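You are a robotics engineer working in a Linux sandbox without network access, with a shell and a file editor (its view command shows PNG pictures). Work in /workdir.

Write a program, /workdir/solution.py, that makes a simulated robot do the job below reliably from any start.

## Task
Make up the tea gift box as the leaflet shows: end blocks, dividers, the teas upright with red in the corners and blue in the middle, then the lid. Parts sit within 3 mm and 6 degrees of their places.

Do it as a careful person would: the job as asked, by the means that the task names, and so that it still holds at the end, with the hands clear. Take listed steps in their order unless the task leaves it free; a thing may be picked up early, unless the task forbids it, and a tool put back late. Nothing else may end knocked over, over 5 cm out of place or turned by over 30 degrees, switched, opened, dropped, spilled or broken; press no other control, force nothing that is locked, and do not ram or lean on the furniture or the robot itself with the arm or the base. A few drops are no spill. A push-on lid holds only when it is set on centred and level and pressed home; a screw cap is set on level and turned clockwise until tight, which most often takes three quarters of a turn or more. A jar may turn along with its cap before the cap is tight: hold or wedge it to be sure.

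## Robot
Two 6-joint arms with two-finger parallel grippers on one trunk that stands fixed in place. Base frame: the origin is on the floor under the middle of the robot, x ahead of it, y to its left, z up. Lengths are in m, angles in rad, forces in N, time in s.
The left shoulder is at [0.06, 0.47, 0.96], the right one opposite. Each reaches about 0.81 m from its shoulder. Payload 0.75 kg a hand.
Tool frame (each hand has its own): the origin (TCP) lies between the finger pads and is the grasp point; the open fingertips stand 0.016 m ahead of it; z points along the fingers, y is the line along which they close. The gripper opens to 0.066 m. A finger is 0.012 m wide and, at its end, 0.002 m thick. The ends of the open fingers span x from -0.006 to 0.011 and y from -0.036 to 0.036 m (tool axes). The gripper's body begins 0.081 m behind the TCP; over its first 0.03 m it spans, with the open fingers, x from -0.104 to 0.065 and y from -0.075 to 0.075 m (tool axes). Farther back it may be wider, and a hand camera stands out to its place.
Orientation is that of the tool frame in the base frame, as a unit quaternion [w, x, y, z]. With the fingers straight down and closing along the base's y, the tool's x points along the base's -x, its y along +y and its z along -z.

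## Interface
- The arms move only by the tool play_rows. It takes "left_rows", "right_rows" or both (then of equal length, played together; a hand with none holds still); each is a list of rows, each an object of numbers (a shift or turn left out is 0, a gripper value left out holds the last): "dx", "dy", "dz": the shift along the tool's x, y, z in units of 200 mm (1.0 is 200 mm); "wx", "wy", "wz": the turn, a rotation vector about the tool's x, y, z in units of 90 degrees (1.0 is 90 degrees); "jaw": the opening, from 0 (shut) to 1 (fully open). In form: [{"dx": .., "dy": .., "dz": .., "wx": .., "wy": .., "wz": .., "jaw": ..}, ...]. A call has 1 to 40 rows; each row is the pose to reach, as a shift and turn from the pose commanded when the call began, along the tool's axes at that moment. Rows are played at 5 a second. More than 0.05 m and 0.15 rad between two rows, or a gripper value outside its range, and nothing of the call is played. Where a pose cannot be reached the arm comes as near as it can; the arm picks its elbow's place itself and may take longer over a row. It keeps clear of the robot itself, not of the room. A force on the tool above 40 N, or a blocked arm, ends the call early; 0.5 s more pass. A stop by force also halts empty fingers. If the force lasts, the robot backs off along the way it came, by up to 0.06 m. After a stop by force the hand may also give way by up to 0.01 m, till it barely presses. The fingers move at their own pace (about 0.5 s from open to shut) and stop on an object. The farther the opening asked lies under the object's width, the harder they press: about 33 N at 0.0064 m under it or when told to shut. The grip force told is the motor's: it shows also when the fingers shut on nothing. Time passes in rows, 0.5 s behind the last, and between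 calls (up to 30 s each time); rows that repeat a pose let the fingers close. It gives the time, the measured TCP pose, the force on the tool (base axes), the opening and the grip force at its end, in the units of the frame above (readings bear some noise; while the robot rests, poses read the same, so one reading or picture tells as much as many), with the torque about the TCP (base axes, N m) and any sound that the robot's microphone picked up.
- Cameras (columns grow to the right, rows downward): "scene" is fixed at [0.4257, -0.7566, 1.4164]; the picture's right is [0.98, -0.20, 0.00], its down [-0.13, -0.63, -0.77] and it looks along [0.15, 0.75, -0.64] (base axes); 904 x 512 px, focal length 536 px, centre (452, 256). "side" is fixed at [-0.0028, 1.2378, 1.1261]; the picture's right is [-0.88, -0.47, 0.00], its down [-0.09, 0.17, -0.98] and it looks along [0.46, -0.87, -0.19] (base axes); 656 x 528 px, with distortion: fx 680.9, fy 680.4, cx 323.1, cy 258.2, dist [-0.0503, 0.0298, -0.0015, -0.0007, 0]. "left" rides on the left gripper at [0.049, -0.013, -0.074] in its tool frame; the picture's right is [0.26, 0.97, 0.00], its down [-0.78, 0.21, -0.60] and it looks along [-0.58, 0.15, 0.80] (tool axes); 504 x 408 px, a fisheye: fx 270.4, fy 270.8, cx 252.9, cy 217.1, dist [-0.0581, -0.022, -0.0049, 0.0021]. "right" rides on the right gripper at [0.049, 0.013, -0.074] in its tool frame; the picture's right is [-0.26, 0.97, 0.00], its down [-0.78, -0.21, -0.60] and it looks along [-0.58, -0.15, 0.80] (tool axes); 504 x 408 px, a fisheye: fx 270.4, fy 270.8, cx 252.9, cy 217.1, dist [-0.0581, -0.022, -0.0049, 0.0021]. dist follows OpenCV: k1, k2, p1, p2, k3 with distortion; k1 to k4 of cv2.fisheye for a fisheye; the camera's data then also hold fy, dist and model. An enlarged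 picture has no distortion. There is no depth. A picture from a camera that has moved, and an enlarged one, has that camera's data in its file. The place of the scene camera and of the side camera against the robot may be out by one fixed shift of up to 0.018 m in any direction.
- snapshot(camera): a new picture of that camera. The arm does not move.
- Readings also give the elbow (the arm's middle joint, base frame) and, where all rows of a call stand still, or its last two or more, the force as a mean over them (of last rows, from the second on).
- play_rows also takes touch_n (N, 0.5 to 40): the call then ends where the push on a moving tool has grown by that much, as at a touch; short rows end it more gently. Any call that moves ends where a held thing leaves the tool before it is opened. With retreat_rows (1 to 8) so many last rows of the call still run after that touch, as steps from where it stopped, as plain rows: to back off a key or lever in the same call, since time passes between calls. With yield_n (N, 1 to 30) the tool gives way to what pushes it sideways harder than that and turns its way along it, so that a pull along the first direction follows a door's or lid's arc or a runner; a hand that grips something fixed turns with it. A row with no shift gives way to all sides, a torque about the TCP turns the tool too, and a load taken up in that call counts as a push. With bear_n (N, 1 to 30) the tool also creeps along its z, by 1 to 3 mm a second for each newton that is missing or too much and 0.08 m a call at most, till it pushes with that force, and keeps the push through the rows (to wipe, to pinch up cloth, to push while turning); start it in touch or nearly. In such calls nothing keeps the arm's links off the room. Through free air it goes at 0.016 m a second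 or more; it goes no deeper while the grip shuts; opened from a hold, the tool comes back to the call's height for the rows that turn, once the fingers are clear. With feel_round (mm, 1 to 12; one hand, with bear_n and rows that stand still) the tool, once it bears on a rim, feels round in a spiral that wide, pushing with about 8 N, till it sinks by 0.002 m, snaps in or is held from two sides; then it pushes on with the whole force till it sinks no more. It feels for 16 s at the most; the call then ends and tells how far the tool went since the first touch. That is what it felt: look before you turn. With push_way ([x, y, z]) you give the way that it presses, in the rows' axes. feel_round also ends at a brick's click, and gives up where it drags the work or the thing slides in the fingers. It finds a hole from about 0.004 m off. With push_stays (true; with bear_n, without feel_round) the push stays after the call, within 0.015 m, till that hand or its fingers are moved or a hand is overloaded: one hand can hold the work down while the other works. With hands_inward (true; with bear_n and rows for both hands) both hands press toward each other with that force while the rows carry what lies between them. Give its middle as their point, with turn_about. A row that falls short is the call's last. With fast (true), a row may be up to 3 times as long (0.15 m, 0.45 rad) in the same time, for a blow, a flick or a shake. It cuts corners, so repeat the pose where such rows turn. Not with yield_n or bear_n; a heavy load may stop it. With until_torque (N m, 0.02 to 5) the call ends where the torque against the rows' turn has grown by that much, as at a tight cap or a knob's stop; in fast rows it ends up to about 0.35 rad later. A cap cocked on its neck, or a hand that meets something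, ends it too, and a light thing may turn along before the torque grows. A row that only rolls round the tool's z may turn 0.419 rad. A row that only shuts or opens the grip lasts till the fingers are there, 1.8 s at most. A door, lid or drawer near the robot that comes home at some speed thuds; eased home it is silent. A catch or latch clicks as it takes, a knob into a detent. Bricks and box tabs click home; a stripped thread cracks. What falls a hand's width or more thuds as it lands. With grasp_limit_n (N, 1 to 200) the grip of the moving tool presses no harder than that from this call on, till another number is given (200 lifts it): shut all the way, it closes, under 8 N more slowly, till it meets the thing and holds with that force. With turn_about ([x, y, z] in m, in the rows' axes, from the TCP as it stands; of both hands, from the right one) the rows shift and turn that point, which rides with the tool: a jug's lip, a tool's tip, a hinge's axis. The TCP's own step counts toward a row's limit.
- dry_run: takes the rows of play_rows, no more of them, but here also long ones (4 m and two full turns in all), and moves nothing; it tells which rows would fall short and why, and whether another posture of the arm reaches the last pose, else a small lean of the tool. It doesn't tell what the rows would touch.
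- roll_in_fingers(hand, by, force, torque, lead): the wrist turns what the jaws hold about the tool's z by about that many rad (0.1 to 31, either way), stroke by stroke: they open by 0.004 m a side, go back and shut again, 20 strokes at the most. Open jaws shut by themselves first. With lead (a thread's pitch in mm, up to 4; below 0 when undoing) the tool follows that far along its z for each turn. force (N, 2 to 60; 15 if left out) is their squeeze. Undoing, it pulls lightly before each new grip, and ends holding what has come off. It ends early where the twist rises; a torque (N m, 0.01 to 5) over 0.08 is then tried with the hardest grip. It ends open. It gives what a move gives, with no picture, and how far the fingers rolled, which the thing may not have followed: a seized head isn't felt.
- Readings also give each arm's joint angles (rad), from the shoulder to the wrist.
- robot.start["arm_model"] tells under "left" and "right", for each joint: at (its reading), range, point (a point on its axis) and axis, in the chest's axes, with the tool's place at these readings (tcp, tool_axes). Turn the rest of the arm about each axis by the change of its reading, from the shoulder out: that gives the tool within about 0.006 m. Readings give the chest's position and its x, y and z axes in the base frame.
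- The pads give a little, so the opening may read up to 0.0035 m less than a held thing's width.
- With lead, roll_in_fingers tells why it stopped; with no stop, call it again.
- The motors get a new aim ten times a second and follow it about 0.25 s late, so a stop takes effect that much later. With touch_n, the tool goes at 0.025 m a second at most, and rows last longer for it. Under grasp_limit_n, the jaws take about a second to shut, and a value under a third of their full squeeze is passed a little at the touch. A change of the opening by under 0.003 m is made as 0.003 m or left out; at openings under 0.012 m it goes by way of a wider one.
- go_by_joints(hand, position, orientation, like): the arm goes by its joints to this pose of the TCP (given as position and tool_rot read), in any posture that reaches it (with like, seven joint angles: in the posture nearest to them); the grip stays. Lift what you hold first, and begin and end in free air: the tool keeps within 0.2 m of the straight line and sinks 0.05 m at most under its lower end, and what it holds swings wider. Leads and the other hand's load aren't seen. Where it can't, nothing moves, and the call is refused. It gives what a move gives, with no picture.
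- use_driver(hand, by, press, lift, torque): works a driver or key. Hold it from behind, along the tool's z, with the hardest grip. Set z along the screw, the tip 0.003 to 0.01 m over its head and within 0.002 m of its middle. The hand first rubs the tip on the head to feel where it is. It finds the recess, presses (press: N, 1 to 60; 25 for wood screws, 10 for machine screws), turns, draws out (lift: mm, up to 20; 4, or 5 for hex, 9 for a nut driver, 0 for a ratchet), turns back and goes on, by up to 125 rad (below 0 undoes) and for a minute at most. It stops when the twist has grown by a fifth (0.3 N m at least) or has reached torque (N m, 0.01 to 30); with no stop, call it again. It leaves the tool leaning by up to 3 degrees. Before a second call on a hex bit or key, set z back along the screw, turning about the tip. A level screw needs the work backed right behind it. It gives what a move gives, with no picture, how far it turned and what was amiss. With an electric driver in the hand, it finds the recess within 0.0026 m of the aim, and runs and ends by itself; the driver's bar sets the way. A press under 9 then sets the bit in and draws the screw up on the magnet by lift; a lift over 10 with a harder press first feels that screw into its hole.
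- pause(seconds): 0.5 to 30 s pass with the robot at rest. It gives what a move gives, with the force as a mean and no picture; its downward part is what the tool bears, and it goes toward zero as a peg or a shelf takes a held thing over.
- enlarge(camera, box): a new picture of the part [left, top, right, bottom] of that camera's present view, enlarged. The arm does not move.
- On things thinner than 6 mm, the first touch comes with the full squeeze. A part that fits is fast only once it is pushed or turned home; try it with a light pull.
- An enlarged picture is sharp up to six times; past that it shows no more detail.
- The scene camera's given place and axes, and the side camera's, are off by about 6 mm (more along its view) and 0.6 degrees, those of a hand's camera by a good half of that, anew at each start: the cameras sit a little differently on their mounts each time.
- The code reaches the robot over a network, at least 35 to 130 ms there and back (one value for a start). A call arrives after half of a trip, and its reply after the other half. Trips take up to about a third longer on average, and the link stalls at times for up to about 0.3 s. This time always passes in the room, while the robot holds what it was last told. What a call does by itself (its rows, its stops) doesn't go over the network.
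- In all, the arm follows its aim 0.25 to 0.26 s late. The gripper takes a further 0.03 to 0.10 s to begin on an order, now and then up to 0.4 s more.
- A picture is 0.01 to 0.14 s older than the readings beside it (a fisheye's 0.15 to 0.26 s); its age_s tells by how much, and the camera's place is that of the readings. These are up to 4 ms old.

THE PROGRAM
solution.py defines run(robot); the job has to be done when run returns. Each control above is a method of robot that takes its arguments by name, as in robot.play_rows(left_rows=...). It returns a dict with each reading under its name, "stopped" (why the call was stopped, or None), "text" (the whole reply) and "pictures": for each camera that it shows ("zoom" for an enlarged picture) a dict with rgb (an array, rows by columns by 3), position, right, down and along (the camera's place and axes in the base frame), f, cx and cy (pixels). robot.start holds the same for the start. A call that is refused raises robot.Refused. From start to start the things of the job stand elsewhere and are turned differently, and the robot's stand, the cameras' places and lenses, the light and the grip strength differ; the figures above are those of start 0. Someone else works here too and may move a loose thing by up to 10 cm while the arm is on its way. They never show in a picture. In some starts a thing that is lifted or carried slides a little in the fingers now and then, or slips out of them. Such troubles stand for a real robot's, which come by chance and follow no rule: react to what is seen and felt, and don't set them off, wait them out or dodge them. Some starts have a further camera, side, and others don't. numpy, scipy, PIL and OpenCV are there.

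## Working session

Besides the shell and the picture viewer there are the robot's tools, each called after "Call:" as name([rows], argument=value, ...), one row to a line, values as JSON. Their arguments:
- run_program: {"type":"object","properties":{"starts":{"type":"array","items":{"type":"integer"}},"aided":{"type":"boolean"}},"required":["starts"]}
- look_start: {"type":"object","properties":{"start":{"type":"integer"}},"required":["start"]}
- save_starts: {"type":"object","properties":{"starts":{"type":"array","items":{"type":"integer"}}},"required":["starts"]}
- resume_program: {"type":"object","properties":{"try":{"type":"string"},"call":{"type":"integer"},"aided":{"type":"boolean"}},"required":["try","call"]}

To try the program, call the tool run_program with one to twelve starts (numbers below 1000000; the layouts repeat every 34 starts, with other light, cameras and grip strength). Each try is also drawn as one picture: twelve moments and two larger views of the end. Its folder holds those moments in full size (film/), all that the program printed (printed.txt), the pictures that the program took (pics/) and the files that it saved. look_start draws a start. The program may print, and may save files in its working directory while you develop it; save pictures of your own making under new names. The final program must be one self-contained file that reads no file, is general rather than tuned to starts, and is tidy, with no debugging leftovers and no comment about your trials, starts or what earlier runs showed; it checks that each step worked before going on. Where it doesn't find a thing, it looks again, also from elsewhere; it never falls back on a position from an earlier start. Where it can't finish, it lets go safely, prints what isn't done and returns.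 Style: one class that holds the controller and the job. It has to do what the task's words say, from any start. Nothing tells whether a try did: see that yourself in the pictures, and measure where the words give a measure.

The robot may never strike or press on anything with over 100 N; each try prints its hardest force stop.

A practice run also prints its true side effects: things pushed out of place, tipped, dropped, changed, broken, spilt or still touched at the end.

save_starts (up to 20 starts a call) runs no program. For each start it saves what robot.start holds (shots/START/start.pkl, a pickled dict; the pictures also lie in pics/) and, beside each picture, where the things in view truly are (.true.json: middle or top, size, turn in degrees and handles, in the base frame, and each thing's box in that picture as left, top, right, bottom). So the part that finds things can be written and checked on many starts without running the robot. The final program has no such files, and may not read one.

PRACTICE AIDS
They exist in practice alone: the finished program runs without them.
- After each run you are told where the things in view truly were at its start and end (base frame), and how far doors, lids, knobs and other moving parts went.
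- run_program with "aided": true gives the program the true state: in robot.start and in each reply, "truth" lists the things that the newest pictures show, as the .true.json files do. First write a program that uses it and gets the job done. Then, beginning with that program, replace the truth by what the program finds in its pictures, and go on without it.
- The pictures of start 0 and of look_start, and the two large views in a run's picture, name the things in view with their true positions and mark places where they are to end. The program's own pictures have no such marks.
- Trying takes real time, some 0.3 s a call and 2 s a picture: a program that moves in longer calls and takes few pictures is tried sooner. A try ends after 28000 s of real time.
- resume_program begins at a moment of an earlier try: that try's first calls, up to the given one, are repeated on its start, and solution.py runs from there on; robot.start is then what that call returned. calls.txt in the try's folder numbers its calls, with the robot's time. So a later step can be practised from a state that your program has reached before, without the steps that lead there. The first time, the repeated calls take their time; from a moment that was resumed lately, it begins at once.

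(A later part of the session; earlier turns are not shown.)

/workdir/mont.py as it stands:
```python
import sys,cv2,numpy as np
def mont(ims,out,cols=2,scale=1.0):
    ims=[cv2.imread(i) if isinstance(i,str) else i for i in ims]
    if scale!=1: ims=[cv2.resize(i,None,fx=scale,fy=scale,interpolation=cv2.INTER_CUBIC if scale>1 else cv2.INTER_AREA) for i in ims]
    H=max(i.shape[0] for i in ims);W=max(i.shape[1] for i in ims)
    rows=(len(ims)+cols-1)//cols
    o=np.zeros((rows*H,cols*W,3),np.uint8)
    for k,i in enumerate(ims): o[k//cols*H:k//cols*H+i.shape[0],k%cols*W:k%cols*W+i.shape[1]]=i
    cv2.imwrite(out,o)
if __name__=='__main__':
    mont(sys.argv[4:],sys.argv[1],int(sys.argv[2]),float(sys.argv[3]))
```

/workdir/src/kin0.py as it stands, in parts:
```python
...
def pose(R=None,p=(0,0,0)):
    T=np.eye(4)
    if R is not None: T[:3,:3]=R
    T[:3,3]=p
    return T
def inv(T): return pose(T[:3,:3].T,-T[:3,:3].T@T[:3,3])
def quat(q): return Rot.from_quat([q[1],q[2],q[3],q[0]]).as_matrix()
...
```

Call:
run_program(starts=[4], aided=true)

```text
start 4: the program ran to its end; ended at 105 s after 101 calls; force stops 0; side effects: none; picture: runs/007_start4/film.png
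truly, at the start (base frame, m): tea gift box middle [0.401, 0.038, 0.76], turned 159.0 degrees; grooved end block middle [0.581, -0.11, 0.768], turned 85.0 degrees; grooved end block middle [0.572, -0.171, 0.768], turned -97.0 degrees; long divider middle [0.295, 0.313, 0.768], turned -91.0 degrees; cross divider middle [0.327, 0.312, 0.768], turned -91.0 degrees; long divider middle [0.359, 0.311, 0.768], turned -91.0 degrees; cross divider middle [0.391, 0.31, 0.768], turned -91.0 degrees; little tea carton middle [0.458, -0.268, 0.766], turned -108.0 degrees; tea tube middle [0.458, -0.162, 0.766], turned 173.0 degrees; little tea carton middle [0.554, -0.29, 0.766], turned 110.0 degrees; tea tube middle [0.398, -0.373, 0.766], turned -111.0 degrees; little tea carton middle [0.505, -0.372, 0.766], turned 97.0 degrees; tea tube middle [0.575, -0.383, 0.766], turned -93.0 degrees; little tea carton middle [0.372, -0.126, 0.766], turned 38.0 degrees; tea tube middle [0.647, -0.336, 0.766], turned -80.0 degrees; little tea carton middle [0.336, -0.458, 0.766], turned -162.0 degrees
truly, at the end (base frame, m): tea gift box middle [0.401, 0.038, 0.76], turned 159.0 degrees; grooved end block middle [0.581, -0.11, 0.768], turned 85.0 degrees; grooved end block middle [0.572, -0.171, 0.768], turned -97.0 degrees; long divider middle [0.295, 0.313, 0.768], turned -91.0 degrees; cross divider middle [0.327, 0.312, 0.768], turned -91.0 degrees; long divider middle [0.359, 0.311, 0.768], turned -91.0 degrees; cross divider middle [0.391, 0.31, 0.768], turned -91.0 degrees; little tea carton middle [0.458, -0.268, 0.766], turned -108.0 degrees; tea tube middle [0.458, -0.162, 0.766], turned 173.0 degrees; little tea carton middle [0.554, -0.29, 0.766], turned 110.0 degrees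; tea tube middle [0.398, -0.373, 0.766], turned -111.0 degrees; little tea carton middle [0.505, -0.372, 0.766], turned 97.0 degrees; tea tube middle [0.575, -0.383, 0.766], turned -93.0 degrees; little tea carton middle [0.372, -0.126, 0.766], turned 38.0 degrees; tea tube middle [0.647, -0.336, 0.766], turned -80.0 degrees; little tea carton middle [0.336, -0.458, 0.766], turned -162.0 degrees
```

```bash
cd /workdir; fs=(runs/007_start4/pics/*zoom.png); echo ${#fs[@]}; python3 mont.py v/a.png 4 0.75 ${fs[@]:0:8}; python3 mont.py v/b.png 4 0.9 ${fs[@]:16:16}
```

```text
50
```

View /workdir/v/a.png

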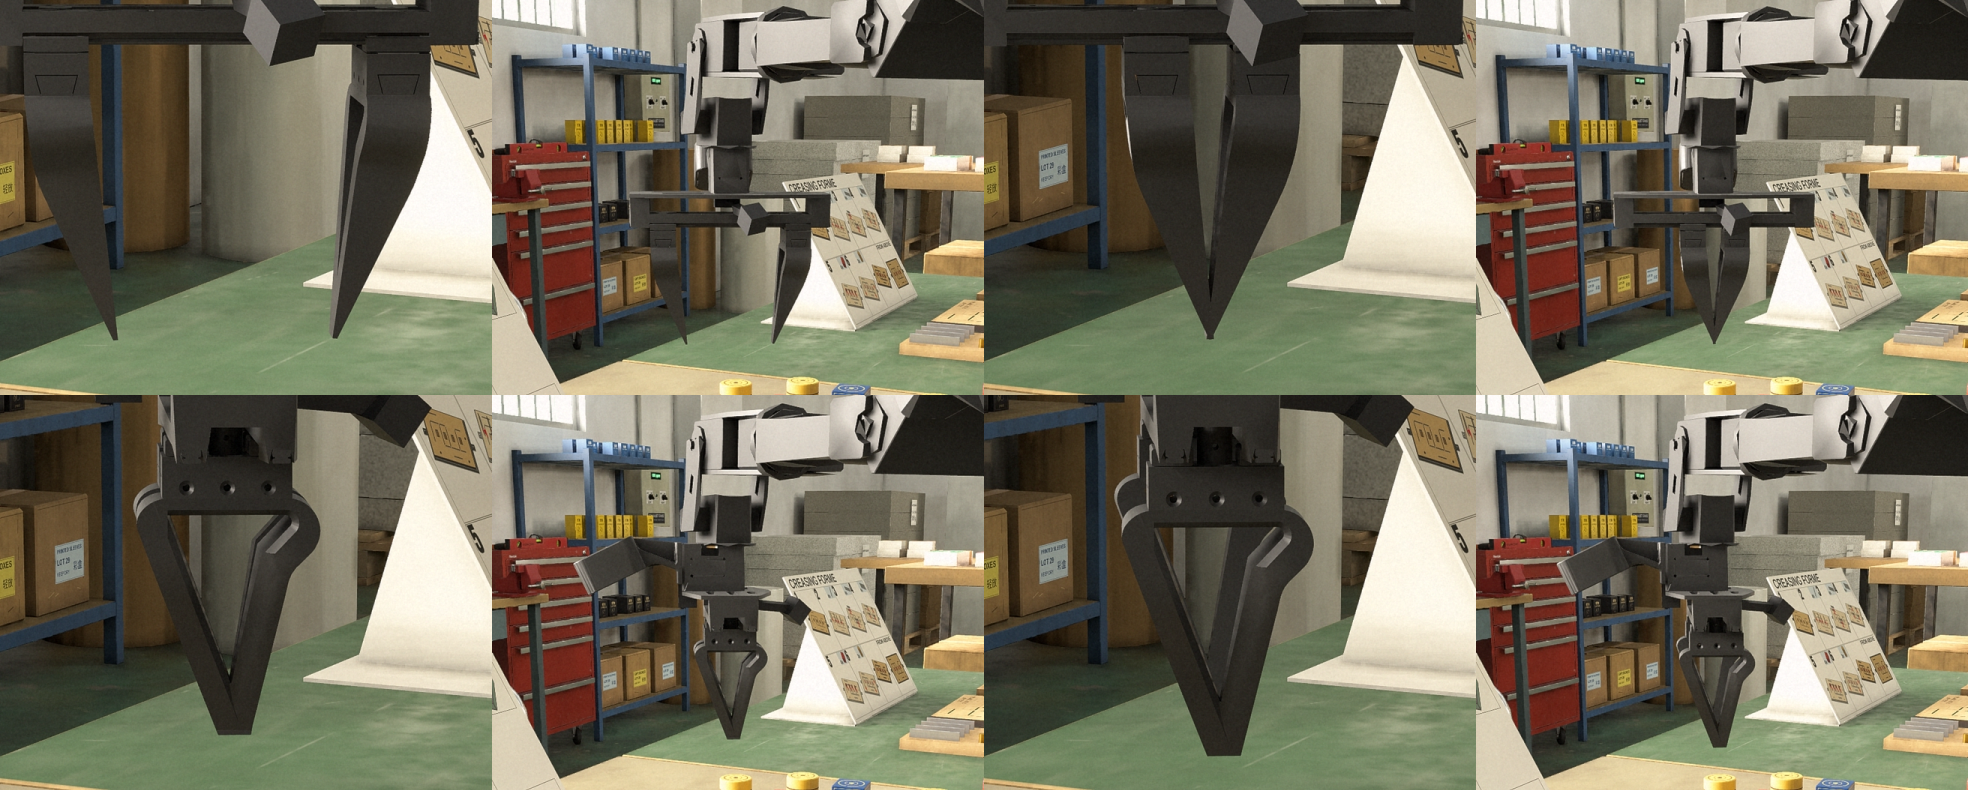

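View /workdir/v/b.png

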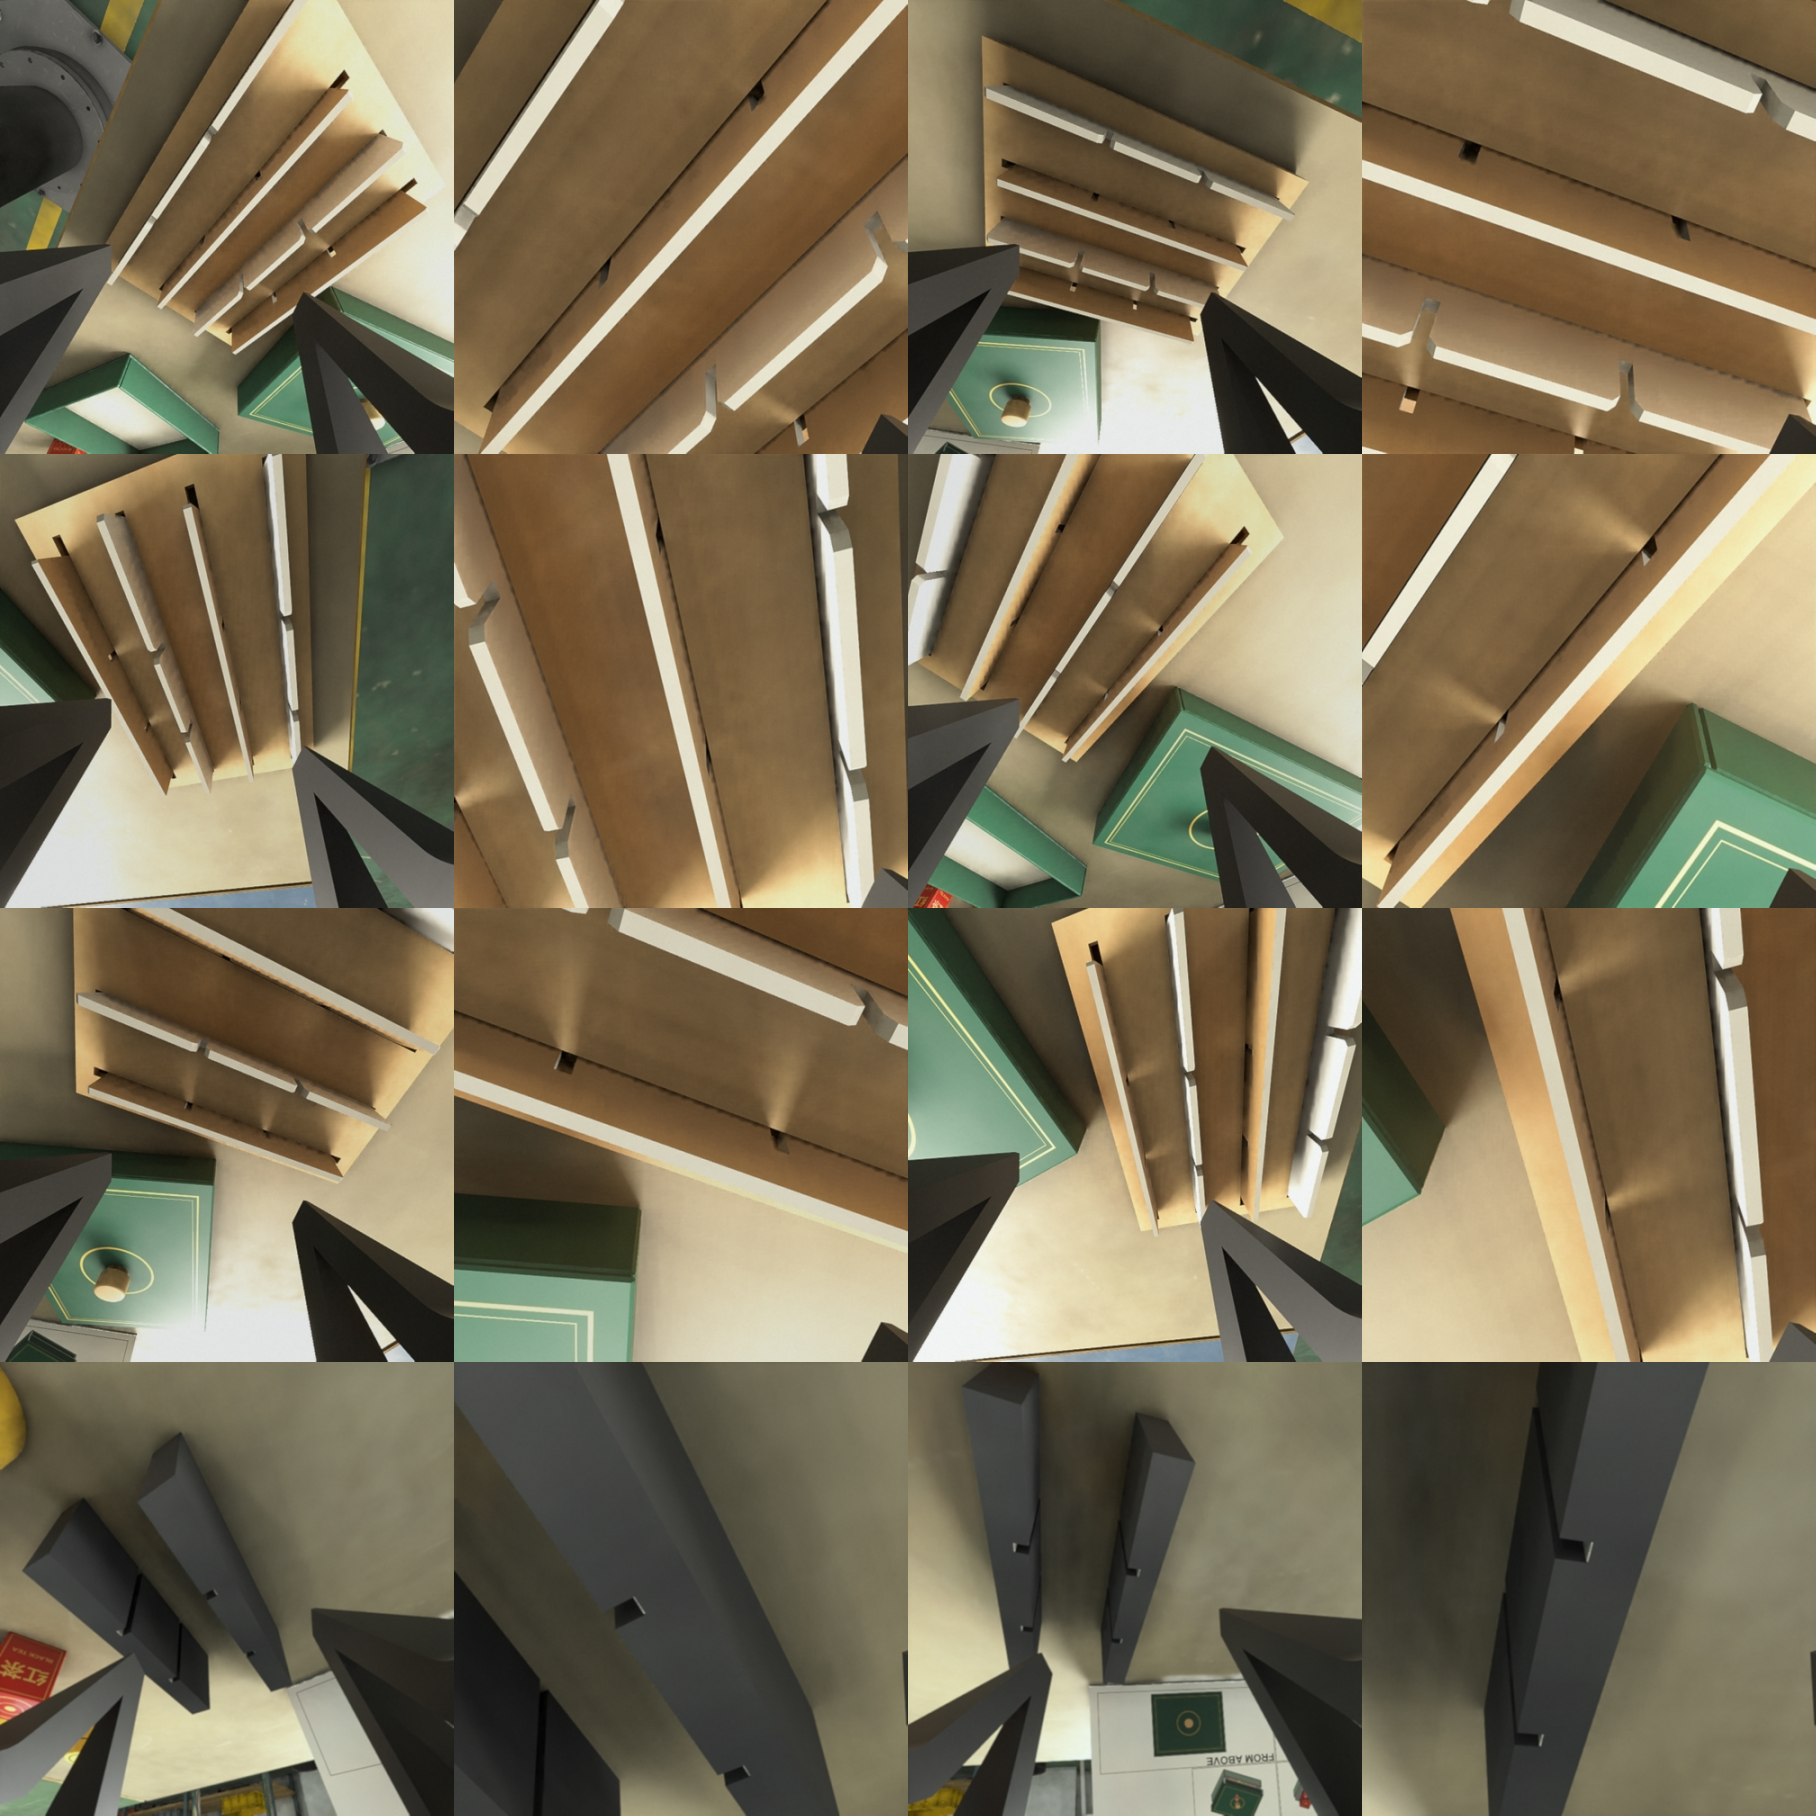

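```bash
cd /workdir; cat > t_fing.py <<'E'
exec(open('src/kin0.py').read())
import cv2
from mont import mont
log=pickle.load(open('runs/007_start4/log.pkl','rb'))
ims=[]
last=None
for e in log:
    if e['name']=='play_rows': last=e
    if e['name']=='enlarge' and isinstance(e['tag'],(int,float)):
        p=e['pictures']['zoom']
        T=pose(quat(last['left_tool_rot']),last['left_position']); C=pose(np.array([p['right'],p['down'],p['along']]).T,p['position'])
        print(e['tag'],last['left_opening'],last['left_grip_force'],np.round((inv(T)@C)[:3].ravel(),4))
        ims.append(p['rgb'][:,:,::-1])
print([k for k in e])
mont([ims[i] for i in(0,2,4,7)],'v/a.png',2,1.5)
E
python3 t_fing.py
```

```text
0 0.0 21.1 [ 2.563e-01 -7.755e-01 -5.769e-01  4.840e-02  9.666e-01  2.053e-01
  1.535e-01 -1.230e-02 -7.000e-04 -5.970e-01  8.024e-01 -7.420e-02]
0.1 0.0059 0.0 [ 2.547e-01 -7.758e-01 -5.773e-01  4.830e-02  9.671e-01  2.038e-01
  1.525e-01 -1.230e-02 -6.000e-04 -5.971e-01  8.022e-01 -7.420e-02]
0.25 0.016 0.1 [ 0.2572 -0.7752 -0.5771  0.0483  0.9664  0.207   0.1527 -0.0122  0.001
 -0.5969  0.8023 -0.0743]
0.4 0.0259 0.0 [ 0.2572 -0.775  -0.5772  0.0484  0.9664  0.2069  0.1527 -0.0123  0.0011
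 -0.5971  0.8022 -0.0743]
0.55 0.036 0.1 [ 0.2572 -0.775  -0.5773  0.0484  0.9664  0.2069  0.1527 -0.0122  0.0011
 -0.5972  0.8021 -0.0743]
0.7 0.0461 0.1 [ 0.2571 -0.7749 -0.5774  0.0484  0.9664  0.2069  0.1526 -0.0122  0.0011
 -0.5972  0.8021 -0.0744]
0.85 0.056 0.1 [ 2.566e-01 -7.752e-01 -5.772e-01  4.830e-02  9.665e-01  2.063e-01
  1.526e-01 -1.230e-02  7.000e-04 -5.970e-01  8.022e-01 -7.420e-02]
1 0.0661 0.1 [ 2.566e-01 -7.752e-01 -5.772e-01  4.840e-02  9.665e-01  2.063e-01
  1.526e-01 -1.230e-02  7.000e-04 -5.970e-01  8.022e-01 -7.420e-02]
['stopped', 'text', '3.74 times; it has an f, cx and cy of its own', 'truth', 'name', 'tag', 'args', 'dt', 'cmd', 'pics', 'pictures']
```

View /workdir/v/a.png

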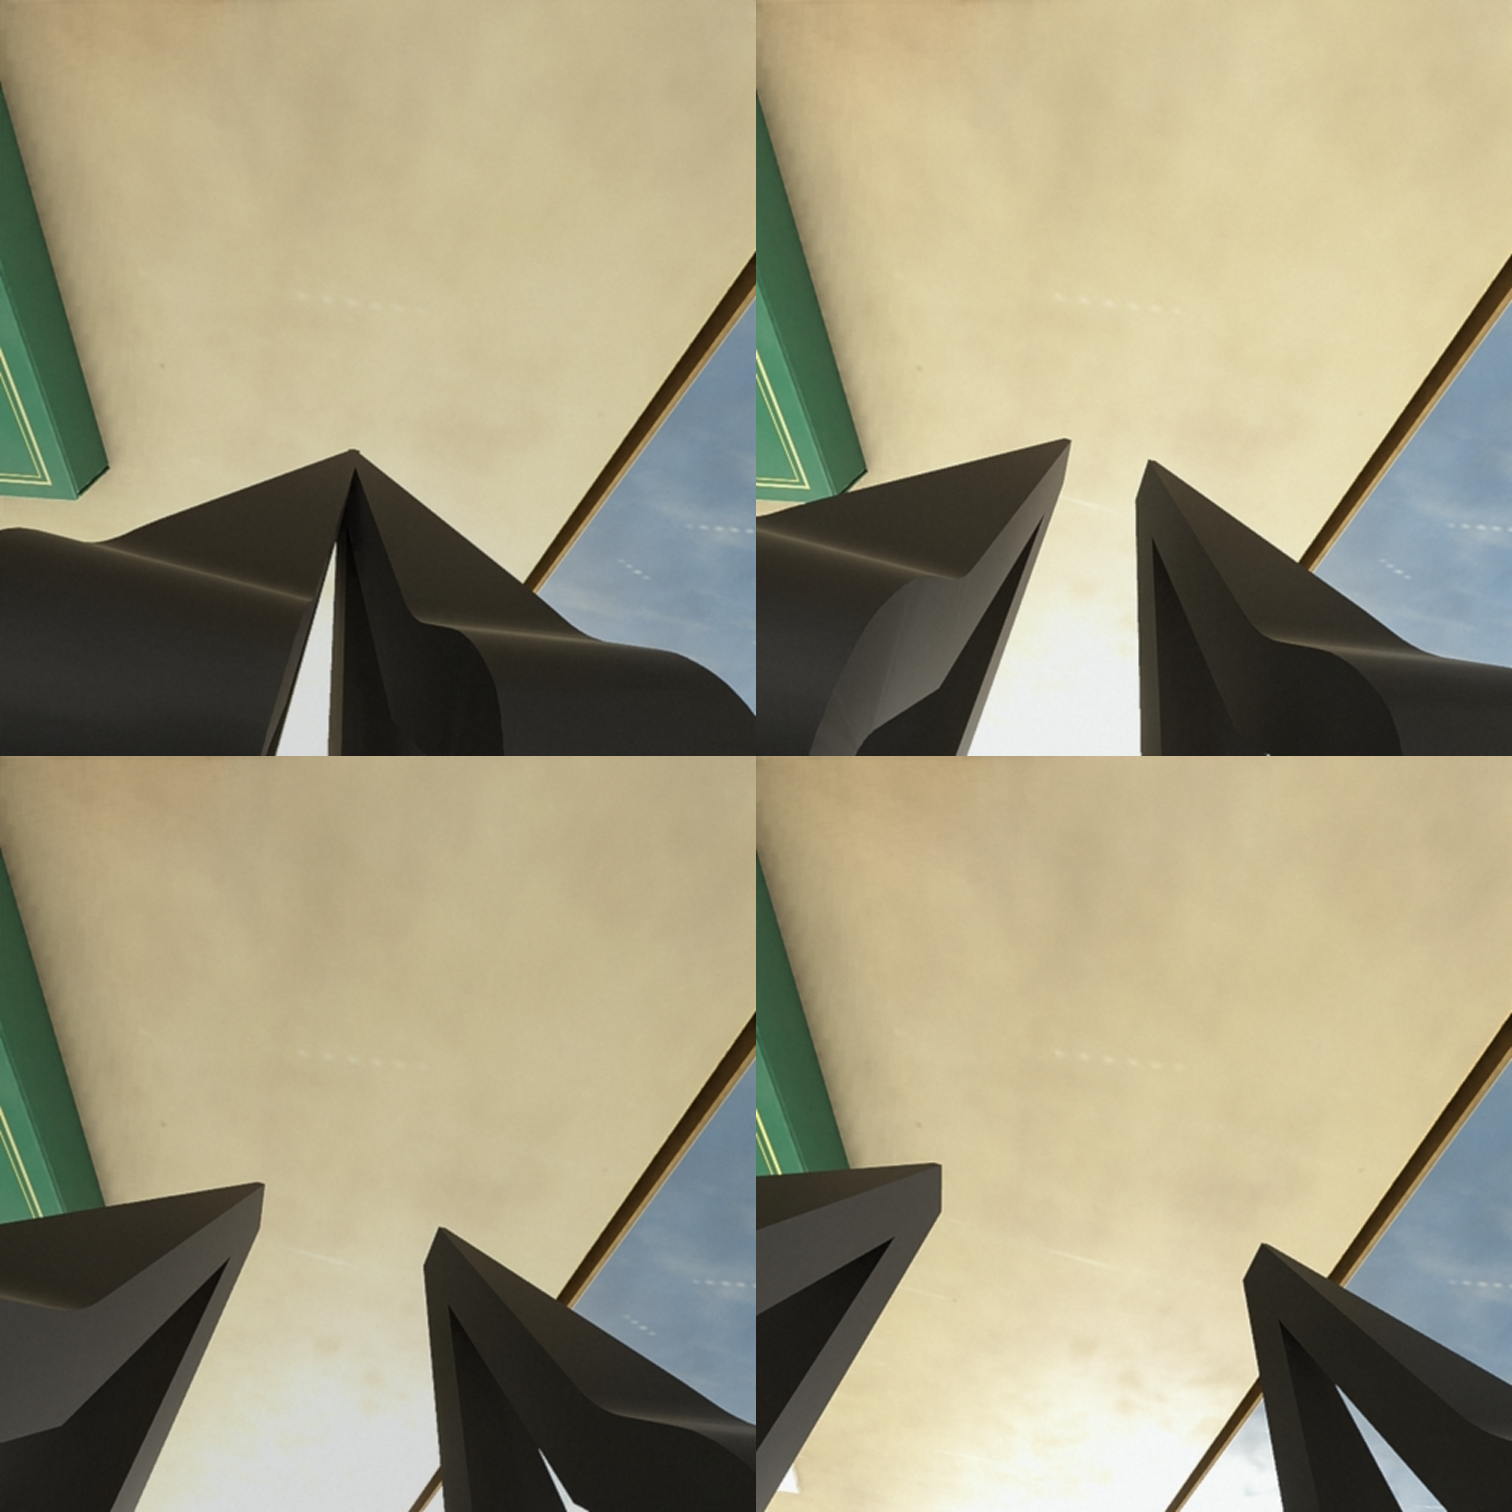

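```bash
cd /workdir; cat > t_fing2.py <<'E'
exec(open('src/kin0.py').read())
from scipy.optimize import least_squares
R=np.array([[0.2566,-0.7752,-0.5772],[0.9665,0.2063,0.1526],[0.0007,-0.597,0.8022]]); t=np.array([.0484,-.0123,-.0743])
f,cx,cy=299.2,246.1,360.6
def ray(u,v): return R@[(u/1.5-cx)/f,(v/1.5-cy)/f,1]
def tri(a,b,w):
    d1,d2=ray(*a),ray(*b)
    s=np.linalg.lstsq(np.stack([-d1,d2],1),[0,w,0],rcond=None)
    return np.round((t+d1*s[0][0])*1e3,1),np.round((t+d2*s[0][1])*1e3,1)
print(tri((941-756,1165-756),(1262-756,1244-756),.066))
print(tri((941-756,1211-756),(1243-756,1280-756),.066))
print(tri((264,1184-756),(440,1227-756),.036))
print(tri((259,1227-756),(424,1266-756),.036))
print('hole',tri((893-756,1237-756),(1279-756,1317-756),.066+.004))
print('knee',tri((90,1309-756),(607,1410-756),.036+.011))
print('knee',tri((966-756,578),(1270-756,640),.016+.011))
print('knee outer',tri((100,543),(590,637),.05))
E
python3 t_fing2.py
```

```text
(array([  9.8, -38.1,   8.6]), array([ 9.7, 27.9,  8.6]))
(array([ -0.1, -38.1,   9. ]), array([-0.1, 27.9,  9. ]))
(array([ 10.1, -23.2,   8.1]), array([10.1, 12.8,  8.1]))
(array([  0.3, -23.1,   8.6]), array([ 0.1, 12.9,  8.5]))
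hole (array([  3.2, -40.3,  -8.6]), array([ 3.7, 29.7, -8.2]))
knee (array([ 21. , -28.3, -45.9]), array([ 20.9,  18.7, -46.1]))
knee (array([ 21.7, -18.6, -46.8]), array([ 21.4,   8.4, -47.1]))
knee outer (array([ 18.4, -29.7, -41.7]), array([ 18.5,  20.3, -41.6]))
```

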